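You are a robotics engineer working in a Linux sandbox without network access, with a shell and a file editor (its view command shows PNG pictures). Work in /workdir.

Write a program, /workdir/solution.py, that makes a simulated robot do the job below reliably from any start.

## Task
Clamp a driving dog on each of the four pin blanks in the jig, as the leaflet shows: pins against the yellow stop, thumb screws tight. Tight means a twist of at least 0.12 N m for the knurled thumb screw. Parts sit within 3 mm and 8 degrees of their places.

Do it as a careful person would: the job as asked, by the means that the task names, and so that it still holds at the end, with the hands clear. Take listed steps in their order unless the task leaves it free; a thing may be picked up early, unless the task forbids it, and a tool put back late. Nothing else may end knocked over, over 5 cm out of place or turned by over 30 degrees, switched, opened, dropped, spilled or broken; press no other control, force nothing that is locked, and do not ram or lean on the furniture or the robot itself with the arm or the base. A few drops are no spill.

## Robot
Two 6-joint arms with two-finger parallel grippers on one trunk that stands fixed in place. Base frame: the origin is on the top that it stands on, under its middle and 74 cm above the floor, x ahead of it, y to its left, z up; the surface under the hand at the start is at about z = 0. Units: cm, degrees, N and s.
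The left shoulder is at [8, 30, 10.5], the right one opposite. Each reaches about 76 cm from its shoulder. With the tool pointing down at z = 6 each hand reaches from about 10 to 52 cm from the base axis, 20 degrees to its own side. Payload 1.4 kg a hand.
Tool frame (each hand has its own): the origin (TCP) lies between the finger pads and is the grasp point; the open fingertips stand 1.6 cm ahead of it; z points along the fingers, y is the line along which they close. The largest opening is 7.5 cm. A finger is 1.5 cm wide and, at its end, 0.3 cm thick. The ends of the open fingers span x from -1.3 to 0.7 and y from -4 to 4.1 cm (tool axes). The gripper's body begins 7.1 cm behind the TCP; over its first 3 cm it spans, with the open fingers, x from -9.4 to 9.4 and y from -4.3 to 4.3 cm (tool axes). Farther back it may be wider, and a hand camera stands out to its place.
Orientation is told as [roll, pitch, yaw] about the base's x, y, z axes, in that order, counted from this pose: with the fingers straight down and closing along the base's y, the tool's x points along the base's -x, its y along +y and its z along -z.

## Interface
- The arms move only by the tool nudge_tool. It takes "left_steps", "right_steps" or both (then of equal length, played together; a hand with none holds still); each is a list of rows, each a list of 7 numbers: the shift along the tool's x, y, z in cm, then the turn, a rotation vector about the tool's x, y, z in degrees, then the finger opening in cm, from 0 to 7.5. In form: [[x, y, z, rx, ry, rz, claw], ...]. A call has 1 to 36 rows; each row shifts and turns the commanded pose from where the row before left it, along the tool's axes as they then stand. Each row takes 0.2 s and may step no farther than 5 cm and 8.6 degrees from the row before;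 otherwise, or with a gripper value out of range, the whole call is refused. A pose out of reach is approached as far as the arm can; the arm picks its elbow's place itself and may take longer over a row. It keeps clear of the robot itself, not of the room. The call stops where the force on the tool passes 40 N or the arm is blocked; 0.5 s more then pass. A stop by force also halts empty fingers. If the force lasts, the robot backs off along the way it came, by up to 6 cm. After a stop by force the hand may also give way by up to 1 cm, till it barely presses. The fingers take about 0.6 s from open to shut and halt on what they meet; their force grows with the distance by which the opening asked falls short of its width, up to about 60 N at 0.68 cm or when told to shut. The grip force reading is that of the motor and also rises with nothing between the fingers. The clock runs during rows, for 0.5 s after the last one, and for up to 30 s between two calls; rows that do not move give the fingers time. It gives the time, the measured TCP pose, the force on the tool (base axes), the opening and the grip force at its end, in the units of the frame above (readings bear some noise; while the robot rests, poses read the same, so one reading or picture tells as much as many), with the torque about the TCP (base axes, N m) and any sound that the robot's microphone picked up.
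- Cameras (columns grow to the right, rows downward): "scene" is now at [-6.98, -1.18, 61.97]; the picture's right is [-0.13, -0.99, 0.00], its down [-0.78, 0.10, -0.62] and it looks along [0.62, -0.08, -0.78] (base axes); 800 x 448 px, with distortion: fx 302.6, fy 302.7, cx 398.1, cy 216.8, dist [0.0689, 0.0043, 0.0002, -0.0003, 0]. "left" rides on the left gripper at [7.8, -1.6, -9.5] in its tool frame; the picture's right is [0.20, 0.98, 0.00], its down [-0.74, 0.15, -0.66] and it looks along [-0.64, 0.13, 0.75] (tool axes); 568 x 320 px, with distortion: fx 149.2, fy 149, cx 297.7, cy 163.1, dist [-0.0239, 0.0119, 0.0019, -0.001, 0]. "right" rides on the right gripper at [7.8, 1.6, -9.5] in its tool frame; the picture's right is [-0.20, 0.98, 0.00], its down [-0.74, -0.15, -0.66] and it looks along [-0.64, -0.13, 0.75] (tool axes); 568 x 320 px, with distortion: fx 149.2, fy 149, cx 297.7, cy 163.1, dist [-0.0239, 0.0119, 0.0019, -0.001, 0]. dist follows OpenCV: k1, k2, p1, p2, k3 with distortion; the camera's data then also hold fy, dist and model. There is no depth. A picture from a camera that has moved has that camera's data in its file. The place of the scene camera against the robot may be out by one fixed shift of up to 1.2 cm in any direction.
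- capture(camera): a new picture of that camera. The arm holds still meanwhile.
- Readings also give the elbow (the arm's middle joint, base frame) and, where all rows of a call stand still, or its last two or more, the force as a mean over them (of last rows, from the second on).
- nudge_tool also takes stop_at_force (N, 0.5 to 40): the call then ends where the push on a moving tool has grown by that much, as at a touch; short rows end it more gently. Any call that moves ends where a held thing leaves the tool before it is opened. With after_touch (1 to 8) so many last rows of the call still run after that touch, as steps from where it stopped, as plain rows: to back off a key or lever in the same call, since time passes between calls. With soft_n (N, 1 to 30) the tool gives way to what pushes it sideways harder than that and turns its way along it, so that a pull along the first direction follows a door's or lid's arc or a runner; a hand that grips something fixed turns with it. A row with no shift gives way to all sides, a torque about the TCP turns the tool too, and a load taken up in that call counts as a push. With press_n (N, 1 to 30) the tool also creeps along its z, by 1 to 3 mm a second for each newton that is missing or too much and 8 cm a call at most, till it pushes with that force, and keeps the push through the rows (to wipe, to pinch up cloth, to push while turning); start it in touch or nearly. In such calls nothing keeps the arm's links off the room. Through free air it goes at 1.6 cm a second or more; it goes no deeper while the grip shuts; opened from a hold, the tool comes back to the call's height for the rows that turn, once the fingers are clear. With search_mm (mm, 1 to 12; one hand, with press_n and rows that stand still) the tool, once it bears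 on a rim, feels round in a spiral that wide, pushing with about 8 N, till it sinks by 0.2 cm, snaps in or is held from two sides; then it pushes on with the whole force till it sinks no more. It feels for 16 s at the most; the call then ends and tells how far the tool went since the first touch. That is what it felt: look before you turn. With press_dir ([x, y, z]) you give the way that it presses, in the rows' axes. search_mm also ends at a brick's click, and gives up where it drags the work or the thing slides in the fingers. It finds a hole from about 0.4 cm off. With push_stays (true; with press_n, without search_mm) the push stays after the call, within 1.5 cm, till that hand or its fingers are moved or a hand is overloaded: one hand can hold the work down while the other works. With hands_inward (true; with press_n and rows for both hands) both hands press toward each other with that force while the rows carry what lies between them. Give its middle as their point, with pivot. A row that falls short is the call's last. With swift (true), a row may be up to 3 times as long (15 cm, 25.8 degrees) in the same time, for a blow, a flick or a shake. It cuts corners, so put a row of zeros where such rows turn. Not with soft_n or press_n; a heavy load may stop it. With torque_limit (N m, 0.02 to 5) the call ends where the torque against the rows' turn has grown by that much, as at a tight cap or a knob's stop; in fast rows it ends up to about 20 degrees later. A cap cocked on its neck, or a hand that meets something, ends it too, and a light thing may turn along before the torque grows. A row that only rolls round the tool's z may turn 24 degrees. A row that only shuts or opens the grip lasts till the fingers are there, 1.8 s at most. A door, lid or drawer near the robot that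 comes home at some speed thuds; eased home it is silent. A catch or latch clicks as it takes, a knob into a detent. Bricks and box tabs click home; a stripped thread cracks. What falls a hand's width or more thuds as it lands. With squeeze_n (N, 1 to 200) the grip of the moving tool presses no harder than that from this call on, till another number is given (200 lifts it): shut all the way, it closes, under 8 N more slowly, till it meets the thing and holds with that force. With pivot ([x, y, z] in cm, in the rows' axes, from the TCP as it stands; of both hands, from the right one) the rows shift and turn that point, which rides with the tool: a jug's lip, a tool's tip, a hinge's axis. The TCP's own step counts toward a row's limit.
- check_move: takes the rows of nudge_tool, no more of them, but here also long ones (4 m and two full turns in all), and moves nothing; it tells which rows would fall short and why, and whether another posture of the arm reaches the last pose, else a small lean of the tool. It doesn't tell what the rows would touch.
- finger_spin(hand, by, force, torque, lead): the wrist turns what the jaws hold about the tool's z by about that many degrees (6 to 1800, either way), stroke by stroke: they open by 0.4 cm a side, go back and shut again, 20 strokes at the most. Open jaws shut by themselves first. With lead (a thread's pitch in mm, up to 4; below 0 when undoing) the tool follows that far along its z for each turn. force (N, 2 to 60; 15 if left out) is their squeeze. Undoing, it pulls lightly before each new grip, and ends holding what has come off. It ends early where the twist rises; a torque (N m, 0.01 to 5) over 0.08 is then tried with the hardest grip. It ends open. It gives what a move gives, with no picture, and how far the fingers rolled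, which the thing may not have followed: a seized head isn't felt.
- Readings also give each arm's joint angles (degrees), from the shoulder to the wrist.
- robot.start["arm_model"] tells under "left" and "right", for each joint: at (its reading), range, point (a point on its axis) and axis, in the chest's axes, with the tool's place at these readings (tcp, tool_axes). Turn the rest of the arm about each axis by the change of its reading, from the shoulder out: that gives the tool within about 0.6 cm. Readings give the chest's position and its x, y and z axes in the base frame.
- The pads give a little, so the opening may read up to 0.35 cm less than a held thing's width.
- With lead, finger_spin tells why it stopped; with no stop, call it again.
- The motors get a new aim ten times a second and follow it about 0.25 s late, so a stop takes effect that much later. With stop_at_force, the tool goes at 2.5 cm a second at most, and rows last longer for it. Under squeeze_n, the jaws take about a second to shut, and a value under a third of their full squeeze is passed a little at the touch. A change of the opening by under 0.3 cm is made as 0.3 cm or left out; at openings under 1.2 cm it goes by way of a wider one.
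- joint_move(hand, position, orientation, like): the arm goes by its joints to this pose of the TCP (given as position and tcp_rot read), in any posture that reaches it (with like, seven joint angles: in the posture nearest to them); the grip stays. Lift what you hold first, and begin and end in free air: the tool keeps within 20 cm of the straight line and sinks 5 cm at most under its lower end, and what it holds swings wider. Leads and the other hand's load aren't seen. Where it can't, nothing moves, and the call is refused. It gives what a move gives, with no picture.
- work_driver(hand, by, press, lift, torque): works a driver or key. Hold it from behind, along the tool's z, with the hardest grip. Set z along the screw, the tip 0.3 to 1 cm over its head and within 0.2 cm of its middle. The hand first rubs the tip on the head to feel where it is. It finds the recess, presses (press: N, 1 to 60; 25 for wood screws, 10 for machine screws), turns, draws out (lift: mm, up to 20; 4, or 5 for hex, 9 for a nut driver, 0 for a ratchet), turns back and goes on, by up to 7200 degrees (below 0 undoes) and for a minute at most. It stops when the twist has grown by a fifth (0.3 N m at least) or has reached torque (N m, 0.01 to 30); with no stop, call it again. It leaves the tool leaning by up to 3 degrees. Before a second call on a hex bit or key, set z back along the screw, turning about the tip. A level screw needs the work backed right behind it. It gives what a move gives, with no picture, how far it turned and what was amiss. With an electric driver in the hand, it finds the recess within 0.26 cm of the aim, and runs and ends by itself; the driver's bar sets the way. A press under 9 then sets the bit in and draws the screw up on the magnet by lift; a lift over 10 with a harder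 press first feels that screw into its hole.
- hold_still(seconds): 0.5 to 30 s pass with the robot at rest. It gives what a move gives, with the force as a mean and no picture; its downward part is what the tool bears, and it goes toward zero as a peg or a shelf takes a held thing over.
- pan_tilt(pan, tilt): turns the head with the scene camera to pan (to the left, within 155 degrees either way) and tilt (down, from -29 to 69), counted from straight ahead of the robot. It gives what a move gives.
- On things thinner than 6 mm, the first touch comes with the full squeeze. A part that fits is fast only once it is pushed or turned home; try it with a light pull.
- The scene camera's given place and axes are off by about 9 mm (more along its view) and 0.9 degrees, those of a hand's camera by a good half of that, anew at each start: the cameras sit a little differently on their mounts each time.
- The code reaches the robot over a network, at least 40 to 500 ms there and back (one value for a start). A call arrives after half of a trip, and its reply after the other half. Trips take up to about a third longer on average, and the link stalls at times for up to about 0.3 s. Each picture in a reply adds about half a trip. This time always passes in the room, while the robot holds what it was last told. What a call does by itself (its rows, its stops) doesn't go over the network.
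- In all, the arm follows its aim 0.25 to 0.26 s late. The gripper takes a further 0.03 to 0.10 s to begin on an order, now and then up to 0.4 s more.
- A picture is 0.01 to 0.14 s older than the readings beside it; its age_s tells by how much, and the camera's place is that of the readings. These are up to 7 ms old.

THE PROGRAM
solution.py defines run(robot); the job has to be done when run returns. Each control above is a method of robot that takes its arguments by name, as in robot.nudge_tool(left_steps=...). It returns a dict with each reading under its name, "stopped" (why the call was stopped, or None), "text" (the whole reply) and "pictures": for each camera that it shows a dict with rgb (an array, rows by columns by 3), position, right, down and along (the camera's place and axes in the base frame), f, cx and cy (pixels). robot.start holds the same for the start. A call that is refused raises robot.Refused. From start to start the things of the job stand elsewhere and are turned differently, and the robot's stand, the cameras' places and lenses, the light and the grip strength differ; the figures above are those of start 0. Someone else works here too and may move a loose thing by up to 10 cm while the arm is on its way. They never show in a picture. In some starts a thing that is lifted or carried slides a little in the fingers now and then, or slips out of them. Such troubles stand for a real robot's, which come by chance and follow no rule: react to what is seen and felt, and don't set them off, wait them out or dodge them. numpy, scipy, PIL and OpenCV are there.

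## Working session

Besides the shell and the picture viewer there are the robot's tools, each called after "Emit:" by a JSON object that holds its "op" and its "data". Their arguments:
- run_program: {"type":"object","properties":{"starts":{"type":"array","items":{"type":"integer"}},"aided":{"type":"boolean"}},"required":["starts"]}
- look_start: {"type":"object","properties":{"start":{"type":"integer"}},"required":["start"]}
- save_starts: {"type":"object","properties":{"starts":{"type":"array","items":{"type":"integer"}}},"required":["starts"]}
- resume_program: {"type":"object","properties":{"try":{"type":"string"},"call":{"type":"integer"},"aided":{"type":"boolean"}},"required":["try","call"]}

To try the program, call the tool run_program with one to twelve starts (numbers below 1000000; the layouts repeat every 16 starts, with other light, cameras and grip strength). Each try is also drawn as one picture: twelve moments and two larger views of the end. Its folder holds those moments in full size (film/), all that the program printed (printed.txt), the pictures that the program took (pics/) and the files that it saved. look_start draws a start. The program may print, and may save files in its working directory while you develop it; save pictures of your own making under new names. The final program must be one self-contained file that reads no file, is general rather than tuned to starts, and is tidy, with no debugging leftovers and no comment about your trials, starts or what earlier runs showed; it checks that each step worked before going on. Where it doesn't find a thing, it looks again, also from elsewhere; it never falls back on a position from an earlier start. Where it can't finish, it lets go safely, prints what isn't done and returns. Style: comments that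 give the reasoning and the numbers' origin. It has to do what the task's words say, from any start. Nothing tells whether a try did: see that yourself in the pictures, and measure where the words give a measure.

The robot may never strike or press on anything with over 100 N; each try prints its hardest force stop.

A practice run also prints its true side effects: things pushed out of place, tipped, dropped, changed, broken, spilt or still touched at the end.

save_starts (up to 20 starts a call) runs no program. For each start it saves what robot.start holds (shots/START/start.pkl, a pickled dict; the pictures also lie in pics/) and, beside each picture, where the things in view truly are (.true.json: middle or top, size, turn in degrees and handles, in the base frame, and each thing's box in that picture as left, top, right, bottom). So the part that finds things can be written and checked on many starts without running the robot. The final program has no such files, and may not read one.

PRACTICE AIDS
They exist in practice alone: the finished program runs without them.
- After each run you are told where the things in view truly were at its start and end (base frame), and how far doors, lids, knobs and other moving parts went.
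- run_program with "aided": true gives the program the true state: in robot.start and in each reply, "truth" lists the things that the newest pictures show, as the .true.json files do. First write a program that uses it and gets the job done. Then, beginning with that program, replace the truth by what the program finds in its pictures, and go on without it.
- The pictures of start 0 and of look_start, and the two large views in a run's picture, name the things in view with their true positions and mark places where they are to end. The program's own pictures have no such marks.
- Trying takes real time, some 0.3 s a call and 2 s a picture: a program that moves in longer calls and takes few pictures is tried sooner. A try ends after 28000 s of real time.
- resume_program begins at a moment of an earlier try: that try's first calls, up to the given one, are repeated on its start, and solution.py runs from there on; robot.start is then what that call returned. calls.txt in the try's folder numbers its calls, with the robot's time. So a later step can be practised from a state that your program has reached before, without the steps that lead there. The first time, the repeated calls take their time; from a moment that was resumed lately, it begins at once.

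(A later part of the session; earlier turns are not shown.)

```bash
cd /workdir && wc -l src/*.py && diff -rq src /tmp/src_backup_7
```

```text
    93 src/a_geometry.py
   120 src/b_chain.py
   167 src/c_shapes.py
   113 src/d_belief.py
   271 src/e_view.py
   109 src/f_plan_view.py
   273 src/g_arm.py
   135 src/h_room.py
    88 src/i_grasp.py
    87 src/j_bench.py
   155 src/k_eyes.py
   233 src/l_hand.py
   269 src/m_job.py
   199 src/m_loose.py
   106 src/n_run.py
  2418 total
Files src/i_grasp.py and /tmp/src_backup_7/i_grasp.py differ
Files src/k_eyes.py and /tmp/src_backup_7/k_eyes.py differ
Files src/l_hand.py and /tmp/src_backup_7/l_hand.py differ
Files src/m_job.py and /tmp/src_backup_7/m_job.py differ
Files src/m_loose.py and /tmp/src_backup_7/m_loose.py differ
Files src/n_run.py and /tmp/src_backup_7/n_run.py differ
```

```bash
cd /workdir && cat src/g_arm.py src/h_room.py
```

```text
# ---------------------------------------------------------------------------------- the arms

def camera_pose(picture):
    axes = np.c_[picture['right'], picture['down'], picture['along']]
    return frame(picture['position'], Rotation.from_matrix(axes).as_matrix())


def finger_shape(width):
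    """The fingers' outline as their own camera sees it."""
    tip, toe, knee, hip = (.49, .08, 1.61), (.6, .29, 1.52), (.66, .76, -1.31), (.7, 1.92, -4.2)
    heel, back = (-.73, .08, 1.62), (-4, .08, -2.88)
    lines = [(tip, toe), (toe, knee), (knee, hip)] + [(heel, tip), (back, heel)] * (width > 4.4)
    shape, seen = Shape(), np.array([1., 0, -1])
    for side in (-1, 1):
        for ends in (np.array(lines) + (0, width / 2, 0)) * (1, side, 1):
            shape.edges.append((*ends, seen, seen, False))
    shape.lumps.append(np.zeros((1, 4)))
    return shape.done()


# How far a command must lead each joint to move it down and up, at first; each move refines it.
LEAD = np.outer((-1, 1), (.45, 1.05, 1.05, .95, .7, .7))
# Friction grows with the load on a joint. The lead's factor with no load, and for each unit of it:
IDLE, LOADED = np.array([1, .15, .1, .85, 1, 1]), np.array([0, .85, .95, 1.3, 0, 0])
BACK = 4.5  # an empty hand comes and goes along its fingers, from this far


class Arm:
    """An arm with its camera: where it truly is, and how to get it where it should be."""

    def __init__(self, robot, belief, side):
        self.robot, self.belief, self.side = robot, belief, side
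        self.chain = Chain(robot.start, side)
        # The readings miss a zero offset, play in the gears and sag under the hand's weight in
        # each joint, and a small shift and tilt of the whole arm. The sizes were measured by
        # looking at the jig from many postures.
        self.offset = belief.add([1.2] * 6)
        self.play = belief.add([.03, .02, .02, .02, .03, .03])
        self.sag = belief.add([0, .3, .4, .7, 1, 2])
        belief.x[self.play], belief.x[self.sag] = (.13, .03, .01, .02, .04, .04), (0, .3, 0, 1.3, 1.9, 2.5)
        self.stand = Thing(belief, 'stand', belief, frame(self.chain.base), (.2, .2, .2, .7, .9, 0))
        self.lean = np.zeros(6)  # which end of its play each joint is at, from -1 to 1
        self.q, self.held = None, None
        self.read(robot.start)
        self.aim, self.rest = self.reading, self.q  # the commanded pose, and the same in angles
        mount = inv(self.reading) @ camera_pose(robot.start['pictures'][side])
        self.eye = Thing(belief, 'camera', self, mount, [.45] * 3 + [.5] * 3)
        self.fingers = Thing(belief, 'fingers', self)
        self.claw = min(self.width, 7.5)
        self.lead = LEAD

    def read(self, reply):
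        axes = Rotation.from_euler('xyz', reply[self.side + '_tcp_rot'], degrees=True).as_matrix()
        self.reading = frame(reply[self.side + '_position'], axes) @ DOWNWARD
        self.width, self.twist = reply[self.side + '_width'], reply[self.side + '_moment'][2]
        # The angles come in tenths of a degree, nearly a millimetre at the hand. The position
        # comes ten times finer, so it is used to sharpen them.
        q = np.array(reply[self.side + '_joint angles'])[JOINTS]
        trust = np.repeat((5., 1.), 3)
        slopes = self.chain.jacobian(q) * trust[:, None]
        miss = gap(self.chain.tool(q), self.reading) * trust
        self.note(q + np.linalg.solve(slopes.T @ slopes + np.eye(6), slopes.T @ miss))

    def note(self, q):
        """Follows the joints through their play; the error model ages as they move."""
        if self.q is not None:
            play = np.maximum(abs(self.belief.x[self.play]), .03)
            self.lean = np.clip(self.lean + (q - self.q) / play, -1, 1)
            # No weight holds the base joint at one end of its play, so it is the least sure.
            self.loosen(np.minimum(np.sqrt(abs(q - self.q)) * (.1, .025, .025, .025, .03, .025), .15))
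        self.q, self.load = q, self.weight(q)

    def loosen(self, spread):
        self.belief.loosen(self.offset, spread)

    def weight(self, q):
        """The lever of the hand's weight about each joint, in units of 30 cm."""
        points, axes, tool = self.chain.joints(q)
        return (np.cross(apply(tool, (-4, 0, -10)) - points, -UP) * axes).sum(1) / 30

    def error(self, lean, load):
        x = self.belief.x
        return x[self.offset] - x[self.play] * lean + x[self.sag] * load

    def angles(self):
        """The joints' true angles."""
        return self.q + self.error(self.lean, self.load)

    def footing(self):
        """What turns poses that the chain gives into true ones."""
        return self.stand.pose() @ frame(-self.chain.base)

    def pose(self):
        return self.footing() @ self.chain.tool(self.angles())

    def unknowns(self):
        return np.r_[self.offset, self.play, self.sag, self.stand.index]

    def solve(self, poses):
        return self.chain.solve(inv(self.footing()) @ poses)

    def margin(self, postures):
        """Degrees left to the nearest limit. The limits hold for the readings, not the true angles."""
        return self.chain.margin(postures - self.error(0, self.load))

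    def behind(self, pose, back=BACK):
        """The pose drawn back along the fingers, as far as the joints' limits allow."""
        poses = line(pose, pose @ shift(z=-back), 9)
        return poses[max(np.cumprod(self.margin(self.solve(poses)) > 1).sum() - 1, 0)]

    def balls(self, postures, hand):
        centres, radii = self.chain.balls(postures, hand)
        return apply(self.footing(), centres), radii

    def hand(self, width, camera=True):
        """The hand's balls at an opening."""
        balls = HAND_BALLS[:, :4].copy()
        balls[:, 1] += HAND_BALLS[:, 4] * width / 2
        if camera:
            eye = self.eye.local()
            balls = np.r_[balls, [[*apply(eye, (0, 0, -.9)), 1.6], [3, eye[1, 3] / 2, -11, 1.2]]]
        return balls

    def send(self, commands, **options):
        """Sends joint commands as rows of tool steps, keeping exact track of the commanded pose."""
        rows = []
        commands = np.clip(commands, self.chain.low + .2, self.chain.high - .2)
        for aim in self.chain.tool(commands):
            count = int(max(norm(gap(self.aim, aim).reshape(2, 3)) / (4.95, 8.4))) + 1
            for part in line(self.aim, aim, count):
                row = np.rint(gap(self.aim, part) * np.repeat((100, 10), 3)) / np.repeat((100, 10), 3)
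                rows.append([*row.tolist(), float(self.claw)])
                self.aim = self.aim @ step(row)
        self.rest = commands[-1]
        for k in range(0, len(rows), 36):
            reply = self.robot.nudge_tool(**{self.side + '_steps': rows[k:k + 36]}, **options)
            if reply['stopped'] or 'out of reach' in reply['text']:
                self.read(reply)
                self.aim, self.rest = self.reading, self.q
                self.resync()
                if reply['stopped'] or abs(self.q - commands[-1]).max() > 4 or rows[k + 36:]:
                    raise Stopped(f"{self.side} arm: {reply['stopped'] or 'out of reach'}")
        return reply

    def resync(self):
        """Sets the commanded pose anew, by a move to where the hand stands."""
        place = self.reading[:3, 3].tolist()
        axes = Rotation.from_matrix((self.reading @ DOWNWARD)[:3, :3]).as_euler('xyz', degrees=True)
        like = np.insert(self.q, 2, 0).tolist()
        with suppress(self.robot.Refused):
            reply = self.robot.joint_move(hand=self.side, position=place, orientation=axes.tolist(), like=like)
            self.aim, self.rest = self.reading, self.q
            self.read(reply)

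    def check(self, postures):
        if self.margin(np.array(postures)).min() < -5:
            raise Trouble(f'that is out of reach of the {self.side} arm')

    def move(self, postures, hold=1, free=True, **options):
        """Leads the joints through true postures, one a row, and returns how far each fell short.

        A joint moves only while its command leads it by more than its friction takes, so the
        command runs ahead of each moving joint. In the last row it drops back, or the joint
        would creep on. In free air, what the joints fall short by corrects the lead.
        """
        self.check(postures)
        at, lean, way = self.angles(), self.lean, np.zeros(6)
        begin, command, commands, readings = self.q, self.rest, [], []
        for goal in postures:
            moving = abs(goal - at) > .03
            way = np.where(moving, np.sign(goal - at), way)
            at, lean = np.where(moving, goal, at), np.where(moving, way, lean)
            load = self.weight(goal)
            readings.append(at - self.error(lean, load))
            leads = self.lead * (IDLE + LOADED * abs(load))
            lead = np.where(way > 0, leads[1], leads[0])
            command = np.where(moving, readings[-1] + lead, command)
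            commands.append(command)
        rest = np.where(way == 0, command, readings[-1] + .3 * lead + .7 * leads.mean(0))
        reply = self.send(commands + [command] * hold + [rest], **options)
        for q in readings[:-1]:
            self.note(q)
        self.read(reply)
        short = (readings[-1] - self.q) * abs(way)
        if free:
            stuck = (abs(self.q - begin) < .04) & (short * way > 0)
            change = np.clip(.5 * short + .06 * way * stuck, -.25, .25)
            self.lead = np.clip(self.lead + change * np.array([way < 0, way > 0]), LEAD - 1, LEAD + 1)
            if abs(short).max() > .7:  # close to its own body, the robot shifts the command without a word
                self.resync()
        return short

    def glide(self, path, pace=1., **options):
        """Follows a chain of postures at an even speed, starting and ending gently."""
        self.check(path)
        path = np.r_[[self.angles()], path]
        tools = self.chain.tool(path)
        steps = np.array([norm(gap(a, b).reshape(2, 3)) for a, b in zip(tools, tools[1:])])
        # Near a stretched elbow the large joints race, which the robot takes for a blow.
        steps = np.c_[steps / (4.2, 7), abs(np.diff(path[:, 1:3], axis=0)) / 5]
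        effort = np.r_[0, np.cumsum(steps.max(1) + 1e-6)] / pace
        count = int(effort[-1] + 1.8)
        speeds = np.minimum(np.minimum(np.arange(count) + 1, count - np.arange(count)), 2)
        marks = np.cumsum(speeds) / speeds.sum() * effort[-1]
        return self.move(np.transpose([np.interp(marks, effort, joint) for joint in path.T]), **options)

    def straight(self, goal, pace=.3, **options):
        """Takes the tool to a pose along a straight line."""
        return self.glide(self.solve(line(self.pose(), goal, 8)), pace, **options)

    def lift(self, height):
        """Raises the tool straight up or, at the end of the arm's reach, by the shoulder alone."""
        goal = shift(z=height) @ self.pose()
        path = self.solve(line(self.pose(), goal, 8))
        self.glide(path if self.margin(path).min() > -2 else [self.posture_for((0, 0, 0), goal[:3, 3], [1])], .2)

    def posture_for(self, point, target, joints):
        """The posture that brings a point of the tool nearest to a target by these joints alone."""
        q, target = self.angles(), apply(inv(self.footing()), target)
        for _ in range(4):
            points, axes, tool = self.chain.joints(q)
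            tip = apply(tool, point)
            levers = np.radians(np.cross(axes, tip - points))[joints].T
            rows = [2] if len(joints) == 1 else [0, 1, 2]  # one joint alone only sets the height
            q[joints] += np.linalg.lstsq(levers[rows], (target - tip)[rows], rcond=.05)[0]
        return q

    def place_of(self, point, q):
        return apply(self.footing() @ self.chain.tool(q), point)

    def trim(self, point, target, within, level=False):
        """Lines a point of the tool up with a target, and returns the miss that is left.

        Each joint slips in jerks of some 0.2 degrees. That is 2 mm for the large ones but under
        1 mm for the wrist, so the wrist does the aiming. The shoulder moves the hand almost
        straight up and down. It only follows if level is asked for; otherwise the aim is at
        the spot where the point will arrive once the shoulder alone lowers it.
        """
        begin = self.angles()
        for attempt in range(10):
            q = self.angles()
            miss = self.place_of(point, self.posture_for(point, target, [1])) - target
            high = level and abs(self.place_of(point, q)[2] - target[2]) > 1.5 * within
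            if norm(miss) < within * (1 + attempt / 15) and not high or attempt == 9:
                return norm(miss)
            upright = self.pose()[2, 2] < -.45  # a level tool's wrist cannot move it outward
            goal = self.posture_for(point, target, [1, 3 if upright else 2, 4])
            goal = np.where(abs(goal - q) > (9, 0, .6 * within, 1.2 * within, 1.5 * within, 9), goal, q)
            if not high:
                goal[1] = q[1]
            goal = np.clip(goal, begin - 3, begin + 3)  # more would mean that the hand is held up
            self.move([goal], hold=int(abs(goal - q).max() > .25))

    def relax(self):
        """Takes the push off whatever the hand touches."""
        self.read(self.send([self.q + self.lead.mean(0)] * 2))

    def grip(self, squeeze):
        """Shuts the fingers with a force and returns the opening they come to rest at."""
        self.claw = 0
        self.read(self.send([self.rest] * 4, squeeze_n=squeeze))
        return self.width

    def open(self, width):
        self.held = None
        for _ in range(2):
            if self.claw != width or abs(self.width - width) > .5:
                self.claw = width
                # While a push bends the wrist by 3 degrees, the robot calls its pose out of reach.
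                with suppress(Stopped):
                    self.read(self.send([self.rest] * 2))


# ---------------------------------------------------------------------------- keeping clear

FAR = 4.  # clearances beyond this are all the same
LEVERS = np.array([.75, .75, .6, .42, .3, .17])  # cm that the hand moves for a degree of each joint
TUCKED = (-28, 126, 80, 90)  # shoulder, elbow and wrist with the hand drawn in to 13 cm

BEARINGS = np.array([turn(z=yaw)[:2, 0] for yaw in range(0, 360, 15)]).T


def extent(centres, radii):
    """How far a set of balls reaches toward each bearing."""
    return (centres[..., :2] @ BEARINGS + radii[:, None]).max(-2)


def apart(a, a_radii, b, b_radii):
    """The least gap between two sets of balls, for each of many postures."""
    squares = norm(a)[..., None] ** 2 + norm(b)[:, None] ** 2 - 2 * a @ b.transpose(0, 2, 1)
    return (np.sqrt(abs(squares)) - a_radii[:, None] - b_radii).min((1, 2))


class Room:
    """What one arm has to keep clear of, and ways through it."""

    def __init__(self, bench, arm, width, skip=(), alone=False, loaded=False):
        self.arm, self.hand, self.open_to = arm, arm.hand(width), bench.open_to()
        if loaded and arm.held:
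            balls = PART_BALLS[arm.held.kind]
            self.hand = np.r_[self.hand, np.c_[apply(arm.held.local(), balls[:, :3]), balls[:, 3]]]
        self.outer = (self.hand[:, 3] > .6) | (self.hand[:, 2] > 1)
        # The leaflet is light and only roughly known, and the robot stops well short of itself.
        self.solids = []
        for thing in bench.things:
            if thing.known() and thing not in skip and thing is not arm.held:
                pose, pad = thing.pose(), 1.5 * (thing is bench.leaflet)
                self.solids += [(pose @ middle, half, round_, pad) for middle, half, round_ in thing.shape.bounds]
        self.balls = MAST + (0, 0, 0, 2)
        for other in bench.arms:
            if other is not arm:
                centres, radii = other.balls(other.angles(), other.hand(other.width)[::3])
                self.balls = np.r_[self.balls, np.c_[centres, radii + 5][:2 if alone else None]]
        self.middles = np.array([pose[:3, 3] for pose, *_ in self.solids]).reshape(-1, 3)
        self.extents = np.array([abs(pose[:3, :3]) @ half + pad for pose, half, _, pad in self.solids]).reshape(-1, 3)

    def clearance(self, postures, floor=0.):
        """The least distance from the arm to anything, for each posture."""
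        centres, radii = self.arm.balls(postures, self.hand)
        links = len(LINK_BALLS)
        least = np.minimum((centres[:, links:, 2] - radii[links:]).min(1) - floor, FAR)
        least = np.minimum(least, apart(centres[:, 2:], radii[2:], self.balls[None, :, :3], self.balls[:, 3]))
        # The robot keeps the hand off its own arm by the readings, up to 0.7 cm beyond these balls.
        # That gap is known exactly, so it counts threefold.
        own = self.arm.chain.balls(postures - self.arm.error(0, self.arm.load), self.hand[self.outer])[0]
        least = np.minimum(least, 3 * apart(own[:, links:], self.hand[self.outer, 3], own[:, :6], radii[:6] + .7))
        low, high = (centres - radii[:, None]).min(1) - FAR, (centres + radii[:, None]).max(1) + FAR
        for (pose, half, round_, pad), middle, extent in zip(self.solids, self.middles, self.extents):
            near = np.flatnonzero(((low < middle + extent) & (high > middle - extent)).all(1))
            which, ball = np.nonzero(centres[near, :, 2] - radii < middle[2] + extent[2] + FAR)
            if len(which):
                out = abs((centres[near[which], ball] - middle) @ pose[:3, :3])
                if round_:
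                    out[:, 0], out[:, 1] = norm(out[:, :2]), 0
                out -= half
                np.minimum.at(least, near[which],
                              norm(np.maximum(out, 0)) + np.minimum(out.max(1), 0) - radii[ball] - pad)
        return least

    def beyond(self, postures, limit):
        return (extent(*self.arm.balls(postures, self.hand)) - limit).max(1)

    def route(self, goal):
        """Postures that lead to the goal well clear of everything.

        The ends may lie in tight spots; the clearance asked for grows with the distance from them.
        The floor is raised by the height of a store that may not have been seen. A wall may stand
        wherever nothing is known to be, so the arm swings out no farther than the ends need.
        """
        ends = np.array([self.arm.angles(), goal])
        tight = self.clearance(ends, 3)
        limit = np.maximum(self.open_to, extent(*self.arm.balls(ends, self.hand)).max(0))
        for wanted, growth, slack in ((3.3, .25, .3), (2.2, .12, .3), (1.2, .05, 1), (.6, 0, 8)):
            def lack(postures):
                away = norm((postures[:, None] - ends) * LEVERS)
                needed = np.minimum((tight - .15 + growth * away).min(1), wanted)
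                return np.maximum(needed - self.clearance(postures, 3), self.beyond(postures, limit) - slack)

            way = between(*ends)
            if lack(way).max() > 0:
                way = shortest_way(np.r_[ends, self.waypoints(ends)], lack)
            if way is not None:
                return way
        raise Trouble(f'no clear way for the {self.arm.side} arm')

    def waypoints(self, ends):
        """Random postures about the straight way, mostly higher, and some with the hand drawn in."""
        rng = np.random.default_rng(0)
        share = np.clip(rng.uniform(-.3, 1.3, (600, 1)), 0, 1)
        nodes = ends[0] + share * (ends[1] - ends[0])
        spread = rng.uniform(.1, 1, share.shape) ** 2 * np.full(6, 30)
        nodes[::4, 1:5], spread[::4] = TUCKED, (8, 5, 5, 5, 5, 35)
        nodes += rng.normal((0, -.5, 0, 0, 0, 0), 1, nodes.shape) * spread
        return nodes[self.arm.margin(nodes) > 3]


def between(a, b):
    return np.linspace(a, b, int(norm((b - a) * LEVERS) / 1.5) + 3)[1:]


def shortest_way(nodes, lack):
    """The shortest way from the first posture to the second by way of the others, or None.

    lack tells how much clearance postures are short of. Legs are checked only once they are wanted.
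    """
    nodes = np.r_[nodes[:2], nodes[2:][lack(nodes[2:]) <= 0]]
    lengths = norm((nodes[:, None] - nodes) * LEVERS) + 1e-6
    costs, checked = lengths + 4, set()
    for _ in range(150):
        before, chain = dijkstra(costs, indices=0, return_predecessors=True)[1], [1]
        while chain[0] > 0:
            chain.insert(0, before[chain[0]])
        if chain[0] < 0:
            break
        legs = {(a, b): between(nodes[a], nodes[b]) for a, b in zip(chain, chain[1:])}
        for leg in legs.keys() - checked:
            short = lack(legs[leg])
            if short.max() <= 0:
                checked.add(leg)
                continue
            # Other legs that pass close to the same spot would fail there too.
            away = norm((nodes - legs[leg][short.argmax()]) * LEVERS)[:, None] ** 2
            along = np.clip((away - away.T) / (2 * lengths) + lengths / 2, 0, lengths)
            passing = away - along * ((away - away.T) / lengths + lengths - along)
            costs[passing < (1.6 * short.max()) ** 2] = costs[leg] = 0
        if checked.issuperset(legs):
            return np.concatenate(list(legs.values()))
    return None
```

```bash
cd /workdir && cat src/i_grasp.py src/j_bench.py src/k_eyes.py
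```

```text
# --------------------------------------------------------------------------- choosing a grasp

# Where a loose part can be held by its tail or shank, as (distance below its origin, turn about that).
STEMS = {'dog': [(down, yaw) for down in (2.7, 3.5) for yaw in range(0, 180, 15)], 'screw': [(1.6, 0)], 'pin': []}


def misses_body(kind, hold):
    """Whether fingers that shut on a part's stem get past its ring or head."""
    body = SHAPES[kind].lumps[0]
    outside = (apply(hold, HAND_BALLS[:, :3]) @ body[:, :3].T - body[:, 3]).max(1)
    return (outside > HAND_BALLS[:, 3] + .2).all()


def grips(kind, loose=False):
    """The ways to hold a part, as (tool pose in the part's frame, width held, opening, cost).

    The tool may lean about the line along which it closes; upright is best, since the camera
    then looks down the way that the part will go. A loose part may have to be taken from any
    side, and by the fingers' very ends or corners, as there is no room under it.
    """
    options, most = [], 180 if loose else 67.5
    ends = [(shift(x, 0, -depth), 6 * abs(x - .1) + 1) for x, depth in ((.1, 1.25), (-.25, 1.3), (.5, 1.3))] * loose
    for lean in np.arange(-most, most + 1, 7.5):
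        tilted, cost = DOWNWARD @ turn(y=lean), (lean / 35) ** 2
        options += [(shift(z=-down) @ turn(z=yaw) @ tilted @ end, .6, 1.7, 30 + more)
                    for down, yaw in STEMS[kind] for end, more in ends[:2]]
        if kind == 'dog':
            # Flat pads on the ring's faces square it up; the tips stay above the jig's cheeks.
            options.append((turn(z=90) @ tilted @ shift(.2, 0, -1.2), 1.38, 2.5, cost))
            options += [(turn(x=roll) @ tilted @ end, 3.4, 4.5, cost + more + 3 + abs(roll) / 15)
                        for roll in (-30, -15, 0, 15, 30) for end, more in [(shift(.1, 0, -.8), 0)] + ends]
        elif kind == 'screw':
            # The tips reach just past the head's underside, which is 5 mm above the block.
            options += [(tilted @ end, 2 * HEAD_RADIUS, 3.2, cost + more)
                        for end, more in [(shift(.1, 0, -1), 0), (shift(.1, 0, -1.25), .75)] + ends[1:]]
        elif abs(lean) < 70:
            # A pin is best held in the middle; its end is for when nothing else is within reach.
            options += [(shift(along) @ tilted @ end, 2 * PIN_RADIUS, 2.3, cost + more + (along / 2) ** 2)
                        for along in (-6.2, -2.4, -1.6, -.8, 0, .8, 1.6, 2.4, 6.2)
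                        for end, more in [(shift(.1, 0, -1), 0)] + ends]
    return [option for option in options if option[1] > 1 or misses_body(kind, option[0])]


def twins(kind):
    """The turns that leave a part looking the same, and the cost of each."""
    if kind == 'dog':
        return [(turn(z=yaw), 0) for yaw in (0, 180)]
    if kind == 'screw':
        return [(turn(z=yaw), 0) for yaw in range(0, 360, 10)]
    return [(turn(z=yaw) @ turn(x=roll), (roll / 30) ** 2) for yaw in (0, 180) for roll in range(-63, 64, 9)]


def grasp_costs(room, place, turns, holds, path=(), spare=0., back=BACK):
    """The cost of having a part at a place, for each hold (rows) and each of its turns (columns).

    The hand must get there along its fingers, and also have room with the part at the poses in path.
    """
    arm = room.arm
    tools, *carried = [pose @ np.array([t for t, _ in turns]) @ holds[:, None] for pose in (place, *path)]
    ways = [tools, tools @ shift(z=-back / 2), tools @ shift(z=-back), *carried]
    postures = arm.solve(np.array(ways))
    margin = arm.margin(postures).min(0)
    cost = np.where(margin > 3, 6 / np.maximum(margin, 3) + [c for _, c in turns], np.inf)
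    # A wrist bent far aside aims coarsely; a stretched elbow swings wide for a small step.
    cost += np.nan_to_num(((postures[0, ..., 4] - 90) / 45) ** 2 + (30 / postures[0, ..., 2]) ** 2)
    least = np.full(cost.shape, FAR)
    for way, needed in zip(postures, [.15, .25, .6] + [.15 + (way - place)[2, 3] / 10 for way in path]):
        fine = np.isfinite(cost)
        if fine.any():
            least[fine] = np.minimum(least[fine], room.clearance(way[fine]) - needed - spare)
            cost[least < 0] = np.inf
    return cost + 2 * np.exp(-abs(least) / .25)


def snapped(kind, width):
    """How shutting fingers move a part: to their middle, and square to their pads."""
    def snap(pose):
        axis, closing = pose[:3, 2 if kind == 'screw' or width < 1 else 0], np.array([0., 1, 0])
        flat = kind == 'dog' and 1 < width < 2
        goal = closing * np.sign(axis[1]) if flat else unit(axis * (1, 0, 1))
        swing = np.cross(axis, goal)
        axes = turn(*unit(swing) * angle(axis, goal))[:3, :3] @ pose[:3, :3]
        squared = [axes[0], axes[2]] if flat else [np.cross(goal, closing) @ axes]
        fixed = [np.r_[axes[1], 0, 0, 0]] + [np.r_[0, 0, 0, v] for v in squared]
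        return frame(pose[:3, 3] * (1, 0, 1), axes), np.array(fixed)
    return snap


# --------------------------------------------------------------------------- finding the things

ON_TABLE = np.array([1, 1, .03, .05, .05, 5])  # a thing that stands flat can only slide and turn
IN_STORE = {'dog': (.05, .05, .03, 1, 1, 3), 'pin': (.15, .06, .03, 0, .2, .6),
            'screw': (.05, .05, .03, 1.5, 1.5, 0)}
SYMMETRY = {'jig': 360, 'leaflet': 360, 'dog block': 180, 'pin rest': 180, 'screw block': 90}
MAST = np.array([(0, 0, 1, 6.3), (-1, 0, 6, 4.5)] + [(-z / 4, 0, z, 3.3) for z in range(10, 45, 4)])


class Bench:
    """The robot and the things before it, as far as they are known."""

    def __init__(self, robot):
        self.robot, self.belief, self.dice = robot, Belief(), np.random.default_rng(0)
        belief = self.belief
        self.arms = [Arm(robot, belief, side) for side in ('left', 'right')]
        head = Thing(belief, 'head', belief, spread=[.6] * 3 + [0] * 3)
        self.overhead = Thing(belief, 'camera', head, spread=[.5, .5, .8, .6, .6, .6])
        self.jig, self.leaflet = Thing(belief, 'jig'), Thing(belief, 'leaflet')
        self.stores = {kind: Thing(belief, name) for kind, name in STORES.items()}
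        self.parts = {kind: [Thing(belief, kind, store, place, IN_STORE[kind]) for place in PLACES[kind]]
                      for kind, store in self.stores.items()}
        self.things = [self.jig, self.leaflet, *self.stores.values(), *sum(self.parts.values(), [])]
        # No wall stands where the arms were at first, nor within elbow room of their bases.
        self.unwalled = [extent(*arm.balls(arm.angles(), arm.hand(arm.width))) for arm in self.arms]
        self.unwalled.append(extent(np.array([arm.chain.base for arm in self.arms]), np.full(2, 16)))

    def open_to(self):
        """How far toward each bearing there is no wall. Walls aren't sought in the pictures."""
        places = [thing.pose()[:2, 3] for thing in (self.jig, *self.stores.values()) if thing.known()]
        return np.max(self.unwalled + [place @ BEARINGS + 5 for place in places], 0)

    def group(self, thing):
        """The thing and the parts that rest on it."""
        return [thing] + [part for part in self.things if part.parent is thing]

    def view(self, arm=None, picture=None):
        """A new picture from an arm's camera or, with no arm, from the head's."""
        name = arm.side if arm else 'scene'
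        picture = picture or self.robot.capture(camera=name)['pictures'][name]
        if not arm:
            self.overhead.nominal = camera_pose(picture)
        centres, radii = [MAST[:, :3]], [MAST[:, 3]]
        for other in self.arms:
            c, r = other.balls(other.angles(), other.hand(other.width, other is not arm))
            if other is arm:  # its own hand is known to the pixel, and its links are behind it
                c, r = np.delete(c, range(7, 14), 0), np.delete(r, range(7, 14)) + .17
            centres.append(c)
            radii.append(r + (other is not arm))
        balls = np.concatenate(centres), np.concatenate(radii)
        return View(picture, arm.eye if arm else self.overhead, self.things, balls)

    def find(self, thing, view):
        """Seeks a thing that stands on the table all over a picture; tells whether it was found."""
        before = thing.parent and thing.local()
        group, kind = self.group(thing), thing.kind
        thing.parent = None
        doubt, yaws = np.zeros(TABLE.shape[:2]), [(yaw, 0) for yaw in range(0, SYMMETRY[kind], 6)]
        for other in (self.jig, *self.stores.values()):
            if other.known():
                middle, half, _ = other.shape.hull
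                doubt += 9 * (abs(apply(inv(other.pose() @ middle), TABLE)) < half + 3)[..., :2].all(2)
        if before is not None:  # it is moved by 10 cm at most, and its last parts don't tell its turn
            doubt += .15 * ramp(norm(TABLE - before[:3, 3]), 12, 25)
            heading = gap(np.eye(4), before)[5]
            yaws = [(heading + yaw, min(abs(yaw) / 300, .1)) for yaw in range(-180, 180, 6)]
        marks = pattern(kind, [part.nominal for part in group[1:]])
        spread, best = ON_TABLE * (1 if thing is self.jig or len(group) == 5 else 2), None
        for _, (score, place) in zip(range(3), TopView(view).candidates(marks, yaws, doubt)):
            if score < .15 or best and score < .7 * best[2]:
                break
            # Four dogs stand in a square, but their block and their rings are not square.
            for pose in (place, place @ turn(z=90))[:1 + (kind == 'dog block' and len(group) == 5)]:
                thing.put(self.belief, pose, spread)
                fit = view.fit(group)
                # Clutter can pass either test, but it doesn't do well in both.
                likely = fit.count > 60 and fit.quality + min(score, .5) > 1.05
                if likely and (not best or fit.merit() > best[0].merit()):
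                    best = fit, pose, score
        if best:
            thing.put(self.belief, best[1], ON_TABLE * (9, 9, 1, 1, 1, 4))
            view.accept(thing, best[0])
        elif before is None:
            thing.parent = None
        else:
            thing.put(self.belief, before, ON_TABLE)
        return bool(best)
# ------------------------------------------------------------------------ looking and moving

# The share of an outline's points that lie on edges. Chance alone gives up to 0.25 at a given
# place, and up to 0.45 at the best place that a search can find. A store that has been moved
# still matches in part where it was, so it must do somewhat better than a small part.
SEEN, STILL_THERE, FOUND = .33, .4, .5
# Hands drawn in, as (distance from the arm's base, height, lean of the fingers from straight down).
LOOKOUTS, UPRIGHT = [(18, 18, 15), (25, 22, 25)], (26, 60, 90)


class Worker(Bench):
    """Moves the arms about the bench and keeps the estimate true by looking."""

    def spot(self, view, thing, *spreads, group=None, doubted=None, found=FOUND):
        """Fits a thing where it is believed to be or, if that fits better, moved by a spread.

        With doubted, it is that arm's errors that are spread instead.
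        """
        cov, best = self.belief.cov, None
        for k, spread in enumerate((0, *spreads)):
            self.belief.cov = cov.copy()
            (doubted or thing).loosen(spread)
            fit = view.fit(group or [thing])
            merit = fit.merit() - k * (2 + .04 * fit.count)
            needed = found if k else SEEN if thing.kind in STORES else STILL_THERE
            if fit.quality > needed and (not best or merit > best[0]):
                best = merit, fit, self.belief.cov
            if fit.quality > .75:
                break
        self.belief.cov = best[2] if best else cov
        if best:
            view.accept(thing, best[1])

    def look(self, arm, picture=None):
        """A view from a hand. Its fingers tell how its camera sits on it."""
        view = self.view(arm, picture)
        if not arm.held:
            arm.fingers.shape = finger_shape(arm.width)
            self.spot(view, arm.fingers)
        return view

    def room(self, arm, **options):
        return Room(self, arm, max(arm.width, arm.claw), loaded=True, **options)

    def go(self, arm, posture):
        """Takes an arm to a posture, once the other one is out of its way."""
        arm.check(posture)
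        centres, radii = arm.balls(between(posture, arm.angles())[::4], arm.hand(arm.width)[::3])
        self.park(self.arms[arm is self.arms[0]], centres.reshape(-1, 3), np.tile(radii, len(centres)))
        arm.glide(self.room(arm).route(posture))

    def stand_off(self, arm, pose):
        """A posture back from a pose that is safe while the arm may still be 2 cm wrong."""
        poses = np.array([shift(z=up) @ pose @ shift(z=-back) for up in (0, 2, 4, 6) for back in (0, 2, 4, 6, 9)])
        postures = arm.solve(poses)
        clearance = self.room(arm, alone=True).clearance(np.nan_to_num(postures))
        worth = np.minimum(clearance, 3.5) - norm(poses[:, :3, 3] - pose[:3, 3]) / 10
        return postures[np.argmax(np.where(arm.margin(postures) > 3, worth, -99))]

    def folded(self, arm, folds):
        """The postures with the hand drawn in that are clear of all things and of any wall."""
        poses = [shift(*arm.chain.base[:2]) @ turn(z=yaw) @ shift(reach, 0, height) @ turn(y=-lean) @ DOWNWARD
                 for yaw in range(-100, 101, 10) for reach, height, lean in folds]
        postures, room = arm.solve(np.array(poses)), self.room(arm)
        postures = postures[arm.margin(postures) > 3]
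        clearance = np.minimum(room.clearance(postures), 3.5 - room.beyond(postures, room.open_to))
        return postures[clearance >= min(3.5, clearance.max())]

    def park(self, arm, centres, radii):
        """Folds an arm away from a set of balls, unless there is room for a hand to turn between them."""
        def room(postures):
            own, sizes = arm.balls(postures, arm.hand(arm.width)[::3])
            return apart(own[:, 4:], sizes[4:], centres[None], radii)

        if room(arm.angles()[None])[0] < 13:
            postures = np.r_[[arm.angles()], self.folded(arm, LOOKOUTS + [UPRIGHT])]
            best = np.argmax(np.minimum(room(postures), 22) - norm((postures - arm.angles()) * LEVERS) / 20)
            if norm(postures[best] - postures[0]) > 5:
                arm.glide(self.room(arm).route(postures[best]))

    def glance(self, aside, up):
        """A view with the head turned from where it looked at first."""
        pan, tilt = self.robot.start['head pan, tilt']
        self.robot.pan_tilt(pan=pan + aside, tilt=tilt - up)
        view = self.view()
        self.robot.pan_tilt(pan=pan, tilt=tilt)
        return view

    def lookouts(self):
        """Ever new views: from the head, from the hands, and with each arm folded in and swung about."""
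        yield self.view()
        for arm in self.arms:
            yield self.look(arm)
        yield self.glance(0, 20)
        used = {arm: [] for arm in self.arms}
        for _ in range(4):
            for arm in sorted(self.arms, key=lambda arm: norm(arm.chain.base - self.heart())):
                postures = self.folded(arm, LOOKOUTS)
                swing = abs(postures[:, :1] - [arm.q[0], *used[arm]])
                fresh = (swing[:, 1:] > 25).all(1)
                if fresh.any():
                    self.go(arm, postures[fresh][swing[fresh, 0].argmin()])
                    used[arm].append(arm.q[0])
                    yield self.view()
                    yield self.look(arm)
        for aside in (35, -35):
            yield self.glance(aside, 12)

    def close_views(self, part, point, count):
        """Views of a spot where a part may be, from some 10 cm beyond the open fingers, each from another side."""
        draws = self.dice.uniform((-6, -5, -13, -25, -60, 0), (0, 5, -7, 25, 40, 360), (700, 6))
        poses = np.array([frame(point) @ turn(z=yaw) @ turn(aside, lean) @ DOWNWARD @ shift(*away)
                          for *away, aside, lean, yaw in draws])
        for arm in sorted(self.arms, key=lambda arm: norm(arm.chain.base - point)):
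            postures, eyes = arm.solve(poses), (poses @ arm.eye.local())[:, :3, 3]
            fine = arm.margin(postures) > 5
            fine[fine] = self.room(arm, alone=True).clearance(postures[fine]) > 2
            hidden = blocked(point, eyes, [thing for thing in self.things if thing is not part], ~fine)
            poor = 60 * hidden + angle(eyes - point, UP) / 2 + 4 * norm(eyes - point)
            while fine.any() and count:
                best = np.where(fine, poor + norm((postures - arm.angles()) * LEVERS) / 2, np.inf).argmin()
                self.go(arm, postures[best])
                if not arm.held and self.room(arm).clearance(arm.angles()[None])[0] > 3:
                    arm.open(7.5)
                yield self.look(arm)
                fine &= angle(eyes - point, eyes[best] - point) > 28
                count -= 1

    def heart(self):
        return self.jig.pose()[:3, 3] if self.jig.known() else np.zeros(3)

    def seek(self, things):
        """Looks from one place after another till all these things are found.

        The leaflet is tall and easily toppled, but it need not be on the bench at all. So it is
        given up after eight views, by which time both arms have been drawn out of the way.
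        """
        for count, view in enumerate(self.lookouts(), 1):
            things = [thing for thing in things
                      if not self.find(thing, view) and (thing is not self.leaflet or count < 8)]
            if not things:
                return
        raise Trouble('not found: ' + ', '.join(thing.kind for thing in things))

    def survey(self):
        start = self.robot.start['pictures']
        for arm in self.arms:
            self.look(arm, start[arm.side])
        view = self.view(None, start['scene'])
        missing = [thing for thing in (self.jig, self.leaflet, *self.stores.values()) if not self.find(thing, view)]
        if missing:
            self.seek(missing)
```

```bash
cd /workdir && cat src/l_hand.py
```

```text
# -------------------------------------------------------------------------- taking and putting

SQUEEZE = {'dog': 35, 'pin': 50, 'screw': 35}  # all steel; a pin held off its middle needs the most
NUDGED = np.array([.15, .15, .15, 3, 3, 3])
EMPTY = .25  # shut fingers read less than this only with nothing between them
TIPS = {'dog': TAIL, 'screw': SHANK}  # how far below its origin the end is that goes into a hole
LIFTS = {'dog': 4.5, 'pin': 2.5, 'screw': 2.8}  # enough to get a part out of any hole or notch
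# The spots about a hole at which a tip is tried, along the camera's line of sight and across it.
FEELERS = ((0, 0), (.07, 0), (.15, 0), (-.08, 0), (0, 0), (.23, 0), (.05, .1), (.05, -.1),
           (-.17, 0), (.32, 0), (-.27, 0), (.04, 0))


class Grasp:
    """An arm's hold on a part: one of its grips, taken on one of its twins."""

    def __init__(self, arm, part, grip, twin):
        self.arm, self.part, self.twin = arm, part, twin
        self.hold, self.width, self.opening = twin @ grip[0], grip[1], grip[2]


class Handler(Worker):
    """Takes parts from where they are and puts them into holes and notches."""

    def see_home(self, view, home):
        """Fits what a part rests on, or is to rest on. Of those only the stores can be moved."""
        arm, group = view.eye.parent, self.group(home)
        if home is self.belief:  # bare wood has no outline, but what stands on it has
            for thing in (self.jig, *self.stores.values(), self.leaflet):
                if thing.known():
                    self.spot(view, thing, group=self.group(thing))
        elif home.kind in STORES.values():
            if not (self.spot(view, home, ON_TABLE / 3, ON_TABLE * 2, group=group)
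                    or self.spot(view, home, .4, 1.2, group=group, doubted=arm)):
                raise Missing(home)
        elif not self.spot(view, self.jig, .4, 1.2, doubted=arm) and view.fit([self.jig]).count > 150:
            raise Missing(self.jig)
        elif home is not self.jig:
            self.spot(view, home)

    def see_part(self, view, part, *spreads):
        if part.kind not in STORES:
            self.see_home(view, part)
            return True
        self.see_home(view, part.parent)
        return self.spot(view, part, *spreads)

    def see_held(self, arm, home, refine=True):
        """Fits what the held part is being brought to, and then the part, which may have slid.

        The camera always sees the part from the same side and errs the same way, so more and
        more pictures would only pile that error up. Without refine, only a slide is taken in.
        """
        part, place = arm.held, arm.held.local()
        if arm.width < EMPTY:
            raise Trouble(f'the {part.kind} has slipped out')
        view = self.look(arm)
        self.see_home(view, home)
        view.explain(but=part)
        # A part can only slide and turn along the pads, and it is its weight that makes it slide.
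        closing, down = np.array([0., 1, 0]), unit(-arm.pose()[2, :3] * (1, 0, 1))
        steps = steps_in(place, 1) @ np.transpose([
            [*down, 0, 0, 0], [*np.cross(closing, down), 0, 0, 0],
            [*np.radians(np.cross(closing, place[:3, 3])), *closing]])
        kept = self.belief.x.copy(), self.belief.cov.copy()
        near = self.spot(view, part, steps * (.5, .04, 2), steps * (.6, .3, 8), found=SEEN) or Fit()
        if not refine and (norm(gap(place, part.local()).reshape(2, 3)) < (.15, 3)).all():
            self.belief.x, self.belief.cov = kept
        if near.quality < .62:
            self.seek_held(view, arm, near.merit())

    @staticmethod
    def seek_held(view, arm, merit):
        """Seeks the held part all over the pads. If it has slid far, the move has to be planned anew."""
        part, place = arm.held, arm.held.local()
        poses = [frame(place[:3, 3] + (0, 0, z)) @ turn(y=tilt) @ frame(axes=place[:3, :3])
                 for z in (0, .8, 1.6, 2.4) for tilt in range(-56, 57, 8)]
        shifts, spread = np.insert(patch(-1.5, 1.5, -.5, .5, .12), 1, 0, 1), (.2, .02, .2, .3, 6, .3)
        fit = view.trawl(part, arm, poses, shifts, spread, 10)[0]
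        pose = arm.eye.local() @ fit.pose
        # Among so many poses, a wrong one can gain up to 8 edges on the right one by chance.
        if fit.merit() > merit + 9 and norm((pose - place)[:3, 3]) > .6:
            part.put(arm, pose, steps_in(pose, spread))
            view.accept(part, fit)
            raise Trouble(f'the {part.kind} has slid in the fingers')

    def reach(self, grasp):
        """Brings the open fingers round the part, looking at it ever closer."""
        arm, part = grasp.arm, grasp.part

        def pose(back):
            return part.pose() @ grasp.hold @ shift(z=-back)

        arm.open(grasp.opening)
        if not norm((arm.solve(arm.behind(pose(0))) - arm.angles()) * LEVERS) < 10:
            self.go(arm, self.stand_off(arm, arm.behind(pose(0))))
            self.see_part(self.look(arm), part)
        self.go(arm, arm.solve(arm.behind(pose(0))))
        seen = self.see_part(self.look(arm), part)
        arm.straight(arm.behind(pose(0), 2.5))
        # A part that has left its store is known by itself, and the fingers will tell whether it is there.
        if not (self.see_part(self.look(arm), part) or seen) and part.parent in self.stores.values():
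            raise Missing(part)
        arm.straight(pose(0), .15)
        arm.trim(np.array([0, 0, 1.]), pose(-1)[:3, 3], .08, level=True)
        if norm((arm.pose() - pose(0))[:3] @ (0, 0, 1, 1)) > .3:
            raise Trouble(f'the fingers do not get round the {part.kind}')

    @staticmethod
    def squeeze(grasp, force):
        width = grasp.arm.grip(force)
        if not -.4 < width - grasp.width < .15:
            grasp.arm.open(grasp.opening)
            raise Missing(grasp.part, f'is not where the fingers shut, to {width} cm')

    def clasp(self, grasp, force):
        arm, part = grasp.arm, grasp.part
        self.squeeze(grasp, force)
        part.pass_to(arm, (.03, .03, .03, .5, .5, .5), snapped(part.kind, grasp.width))
        arm.held = part

    def take(self, grasp):
        arm, home = grasp.arm, grasp.part.parent
        self.reach(grasp)
        self.clasp(grasp, SQUEEZE[grasp.part.kind])
        arm.lift(LIFTS[grasp.part.kind])
        if home is not self.belief:
            home.loosen(ON_TABLE * (.1, .1, 0, 0, 0, .1))  # it may have been dragged a little
        self.see_held(arm, home)

    def way_in(self, kind, place):
        """The poses, counted from a place, by which a part comes down to it."""
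        if kind != 'pin':
            return np.array([inv(place) @ shift(z=LIFTS[kind] + .3) @ place])
        if min(norm((apply(place, (-PIN_HALF, 0, 0)) - arm.chain.base)[:2]) for arm in self.arms) > 9:
            return np.array([shift(z=3), shift(z=1.1)])
        # A shoulder overhangs the place of the pin's rear end, so that end goes in first, under it.
        return np.array([shift(-PIN_HALF, 0, .7) @ turn(y=-tilt) @ shift(PIN_HALF + ahead)
                         for tilt, ahead in ((12, 3), (12, 0), (4, 0))])

    def bring(self, grasp, home, seat, way):
        """Carries the held part through poses near a seat on home, looking again at each.

        Returns the handiest twin of the seat.
        """
        arm, part = grasp.arm, grasp.part
        turns, place = [(t @ inv(grasp.twin), cost) for t, cost in twins(part.kind)], home.pose() @ seat
        room = Room(self, arm, grasp.opening, alone=True)
        cost = grasp_costs(room, place, turns, inv(part.local())[None], place @ way, -.2)
        if not np.isfinite(cost.min()):
            raise Trouble(f'there is no room to put the {part.kind} down')
        twin = turns[cost.argmin()][0]

        def tool(offset):
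            return home.pose() @ seat @ offset @ twin @ inv(part.local())

        self.go(arm, self.stand_off(arm, tool(way[0])))
        self.see_held(arm, home)
        self.go(arm, arm.solve(tool(way[0])))
        self.see_held(arm, home)
        for offset in way[1:]:
            arm.straight(tool(offset), .2)
            self.see_held(arm, home)
        return seat @ twin

    def probe(self, arm, home, mouth, aside):
        """Aims the held part's tip at the mouth of a hole, sinks it, and returns how deep it got."""
        part, tip = arm.held, np.array([0, 0, -TIPS[arm.held.kind]])
        # The hover is the posture of first touch with the shoulder alone turned back.
        q = arm.solve(home.pose() @ mouth @ frame(-tip) @ inv(part.local()))
        point = apply(part.local(), tip)
        q[1] += .65 / (arm.place_of(point, q + (0, 1, 0, 0, 0, 0)) - arm.place_of(point, q))[2]
        arm.glide([q], .25)
        for _ in range(4):
            self.see_held(arm, home, refine=False)
            before, point, target = arm.q, apply(part.local(), tip), (home.pose() @ mouth)[:3, 3]
            arm.trim(point, target + aside, .035)
            if abs(arm.q - before).max() < .05:
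                break
        arm.move(np.linspace(arm.angles(), arm.posture_for(point, target - .9 * UP, [1]), 6)[1:], hold=2, free=False)
        # An arm that bears on the rim bends by up to 5 mm, which its readings miss; a picture doesn't.
        with self.belief.trial(part):
            arm.loosen(.4)
            self.see_home(self.look(arm), home)
            return -apply(inv(home.pose() @ mouth) @ part.pose(), tip)[2]

    def caught(self, arm, dog):
        """Tries a screw with a light pull. If it has taken its thread, the dog rises with it."""
        way = np.linspace(arm.angles(), arm.posture_for((0, 0, 0), arm.pose()[:3, 3] + .9 * UP, [1]), 5)
        arm.move(way[1:], hold=2, free=False)
        with self.belief.trial(dog):
            view = self.look(arm)
            self.see_home(view, self.jig)
            self.spot(view, dog, (.05, .05, .5, 2, 2, 2))
            risen = dog.local()[2, 3] > AXIS_HEIGHT + .2
        if risen:
            arm.move(way[-2::-1], hold=2, free=False)
        return risen

    def insert(self, grasp, home, seat, depth):
        """Puts the held dog or screw into a hole that takes so much of it, and lets go."""
        arm, part = grasp.arm, grasp.part
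        seat = self.bring(grasp, home, seat, self.way_in(part.kind, home.pose() @ seat))
        mouth = seat @ shift(z=depth - TIPS[part.kind])
        # The camera is least sure along its own line of sight, so later tries feel along that.
        along = unit(arm.eye.pose()[:3, 2] * (1, 1, 0))
        across, needed = np.cross(UP, along), .55
        for x, y in FEELERS:
            sunk = self.probe(arm, home, mouth, x * along + y * across)
            if sunk > needed or home.kind == 'dog' and self.caught(arm, home):
                break
            needed = min(needed, sunk + .5)  # a miss shows what the rim reads; a hit is 8 mm deeper
        else:
            raise Trouble(f'the {part.kind} does not find its hole')
        if depth > 1:
            arm.straight(shift(z=.1) @ home.pose() @ seat @ inv(part.local()), .15, free=False)
        arm.relax()

    def lay(self, grasp, home, seat):
        """Lowers the held part onto a seat: V blocks, notches or the table."""
        arm, part = grasp.arm, grasp.part
        seat = self.bring(grasp, home, seat, self.way_in(part.kind, home.pose() @ seat))
        arm.straight(shift(z=-.05) @ home.pose() @ seat @ inv(part.local()), .1, free=False)
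        arm.relax()

    def let_go(self, grasp, home, seat, spread):
        """Leaves the part to settle on its seat, draws back, and tells whether it is seen there."""
        arm, part = grasp.arm, grasp.part
        arm.open(grasp.opening)
        part.put(home, seat, spread)
        arm.straight(arm.behind(arm.pose()))
        return self.see_part(self.look(arm), part)
```

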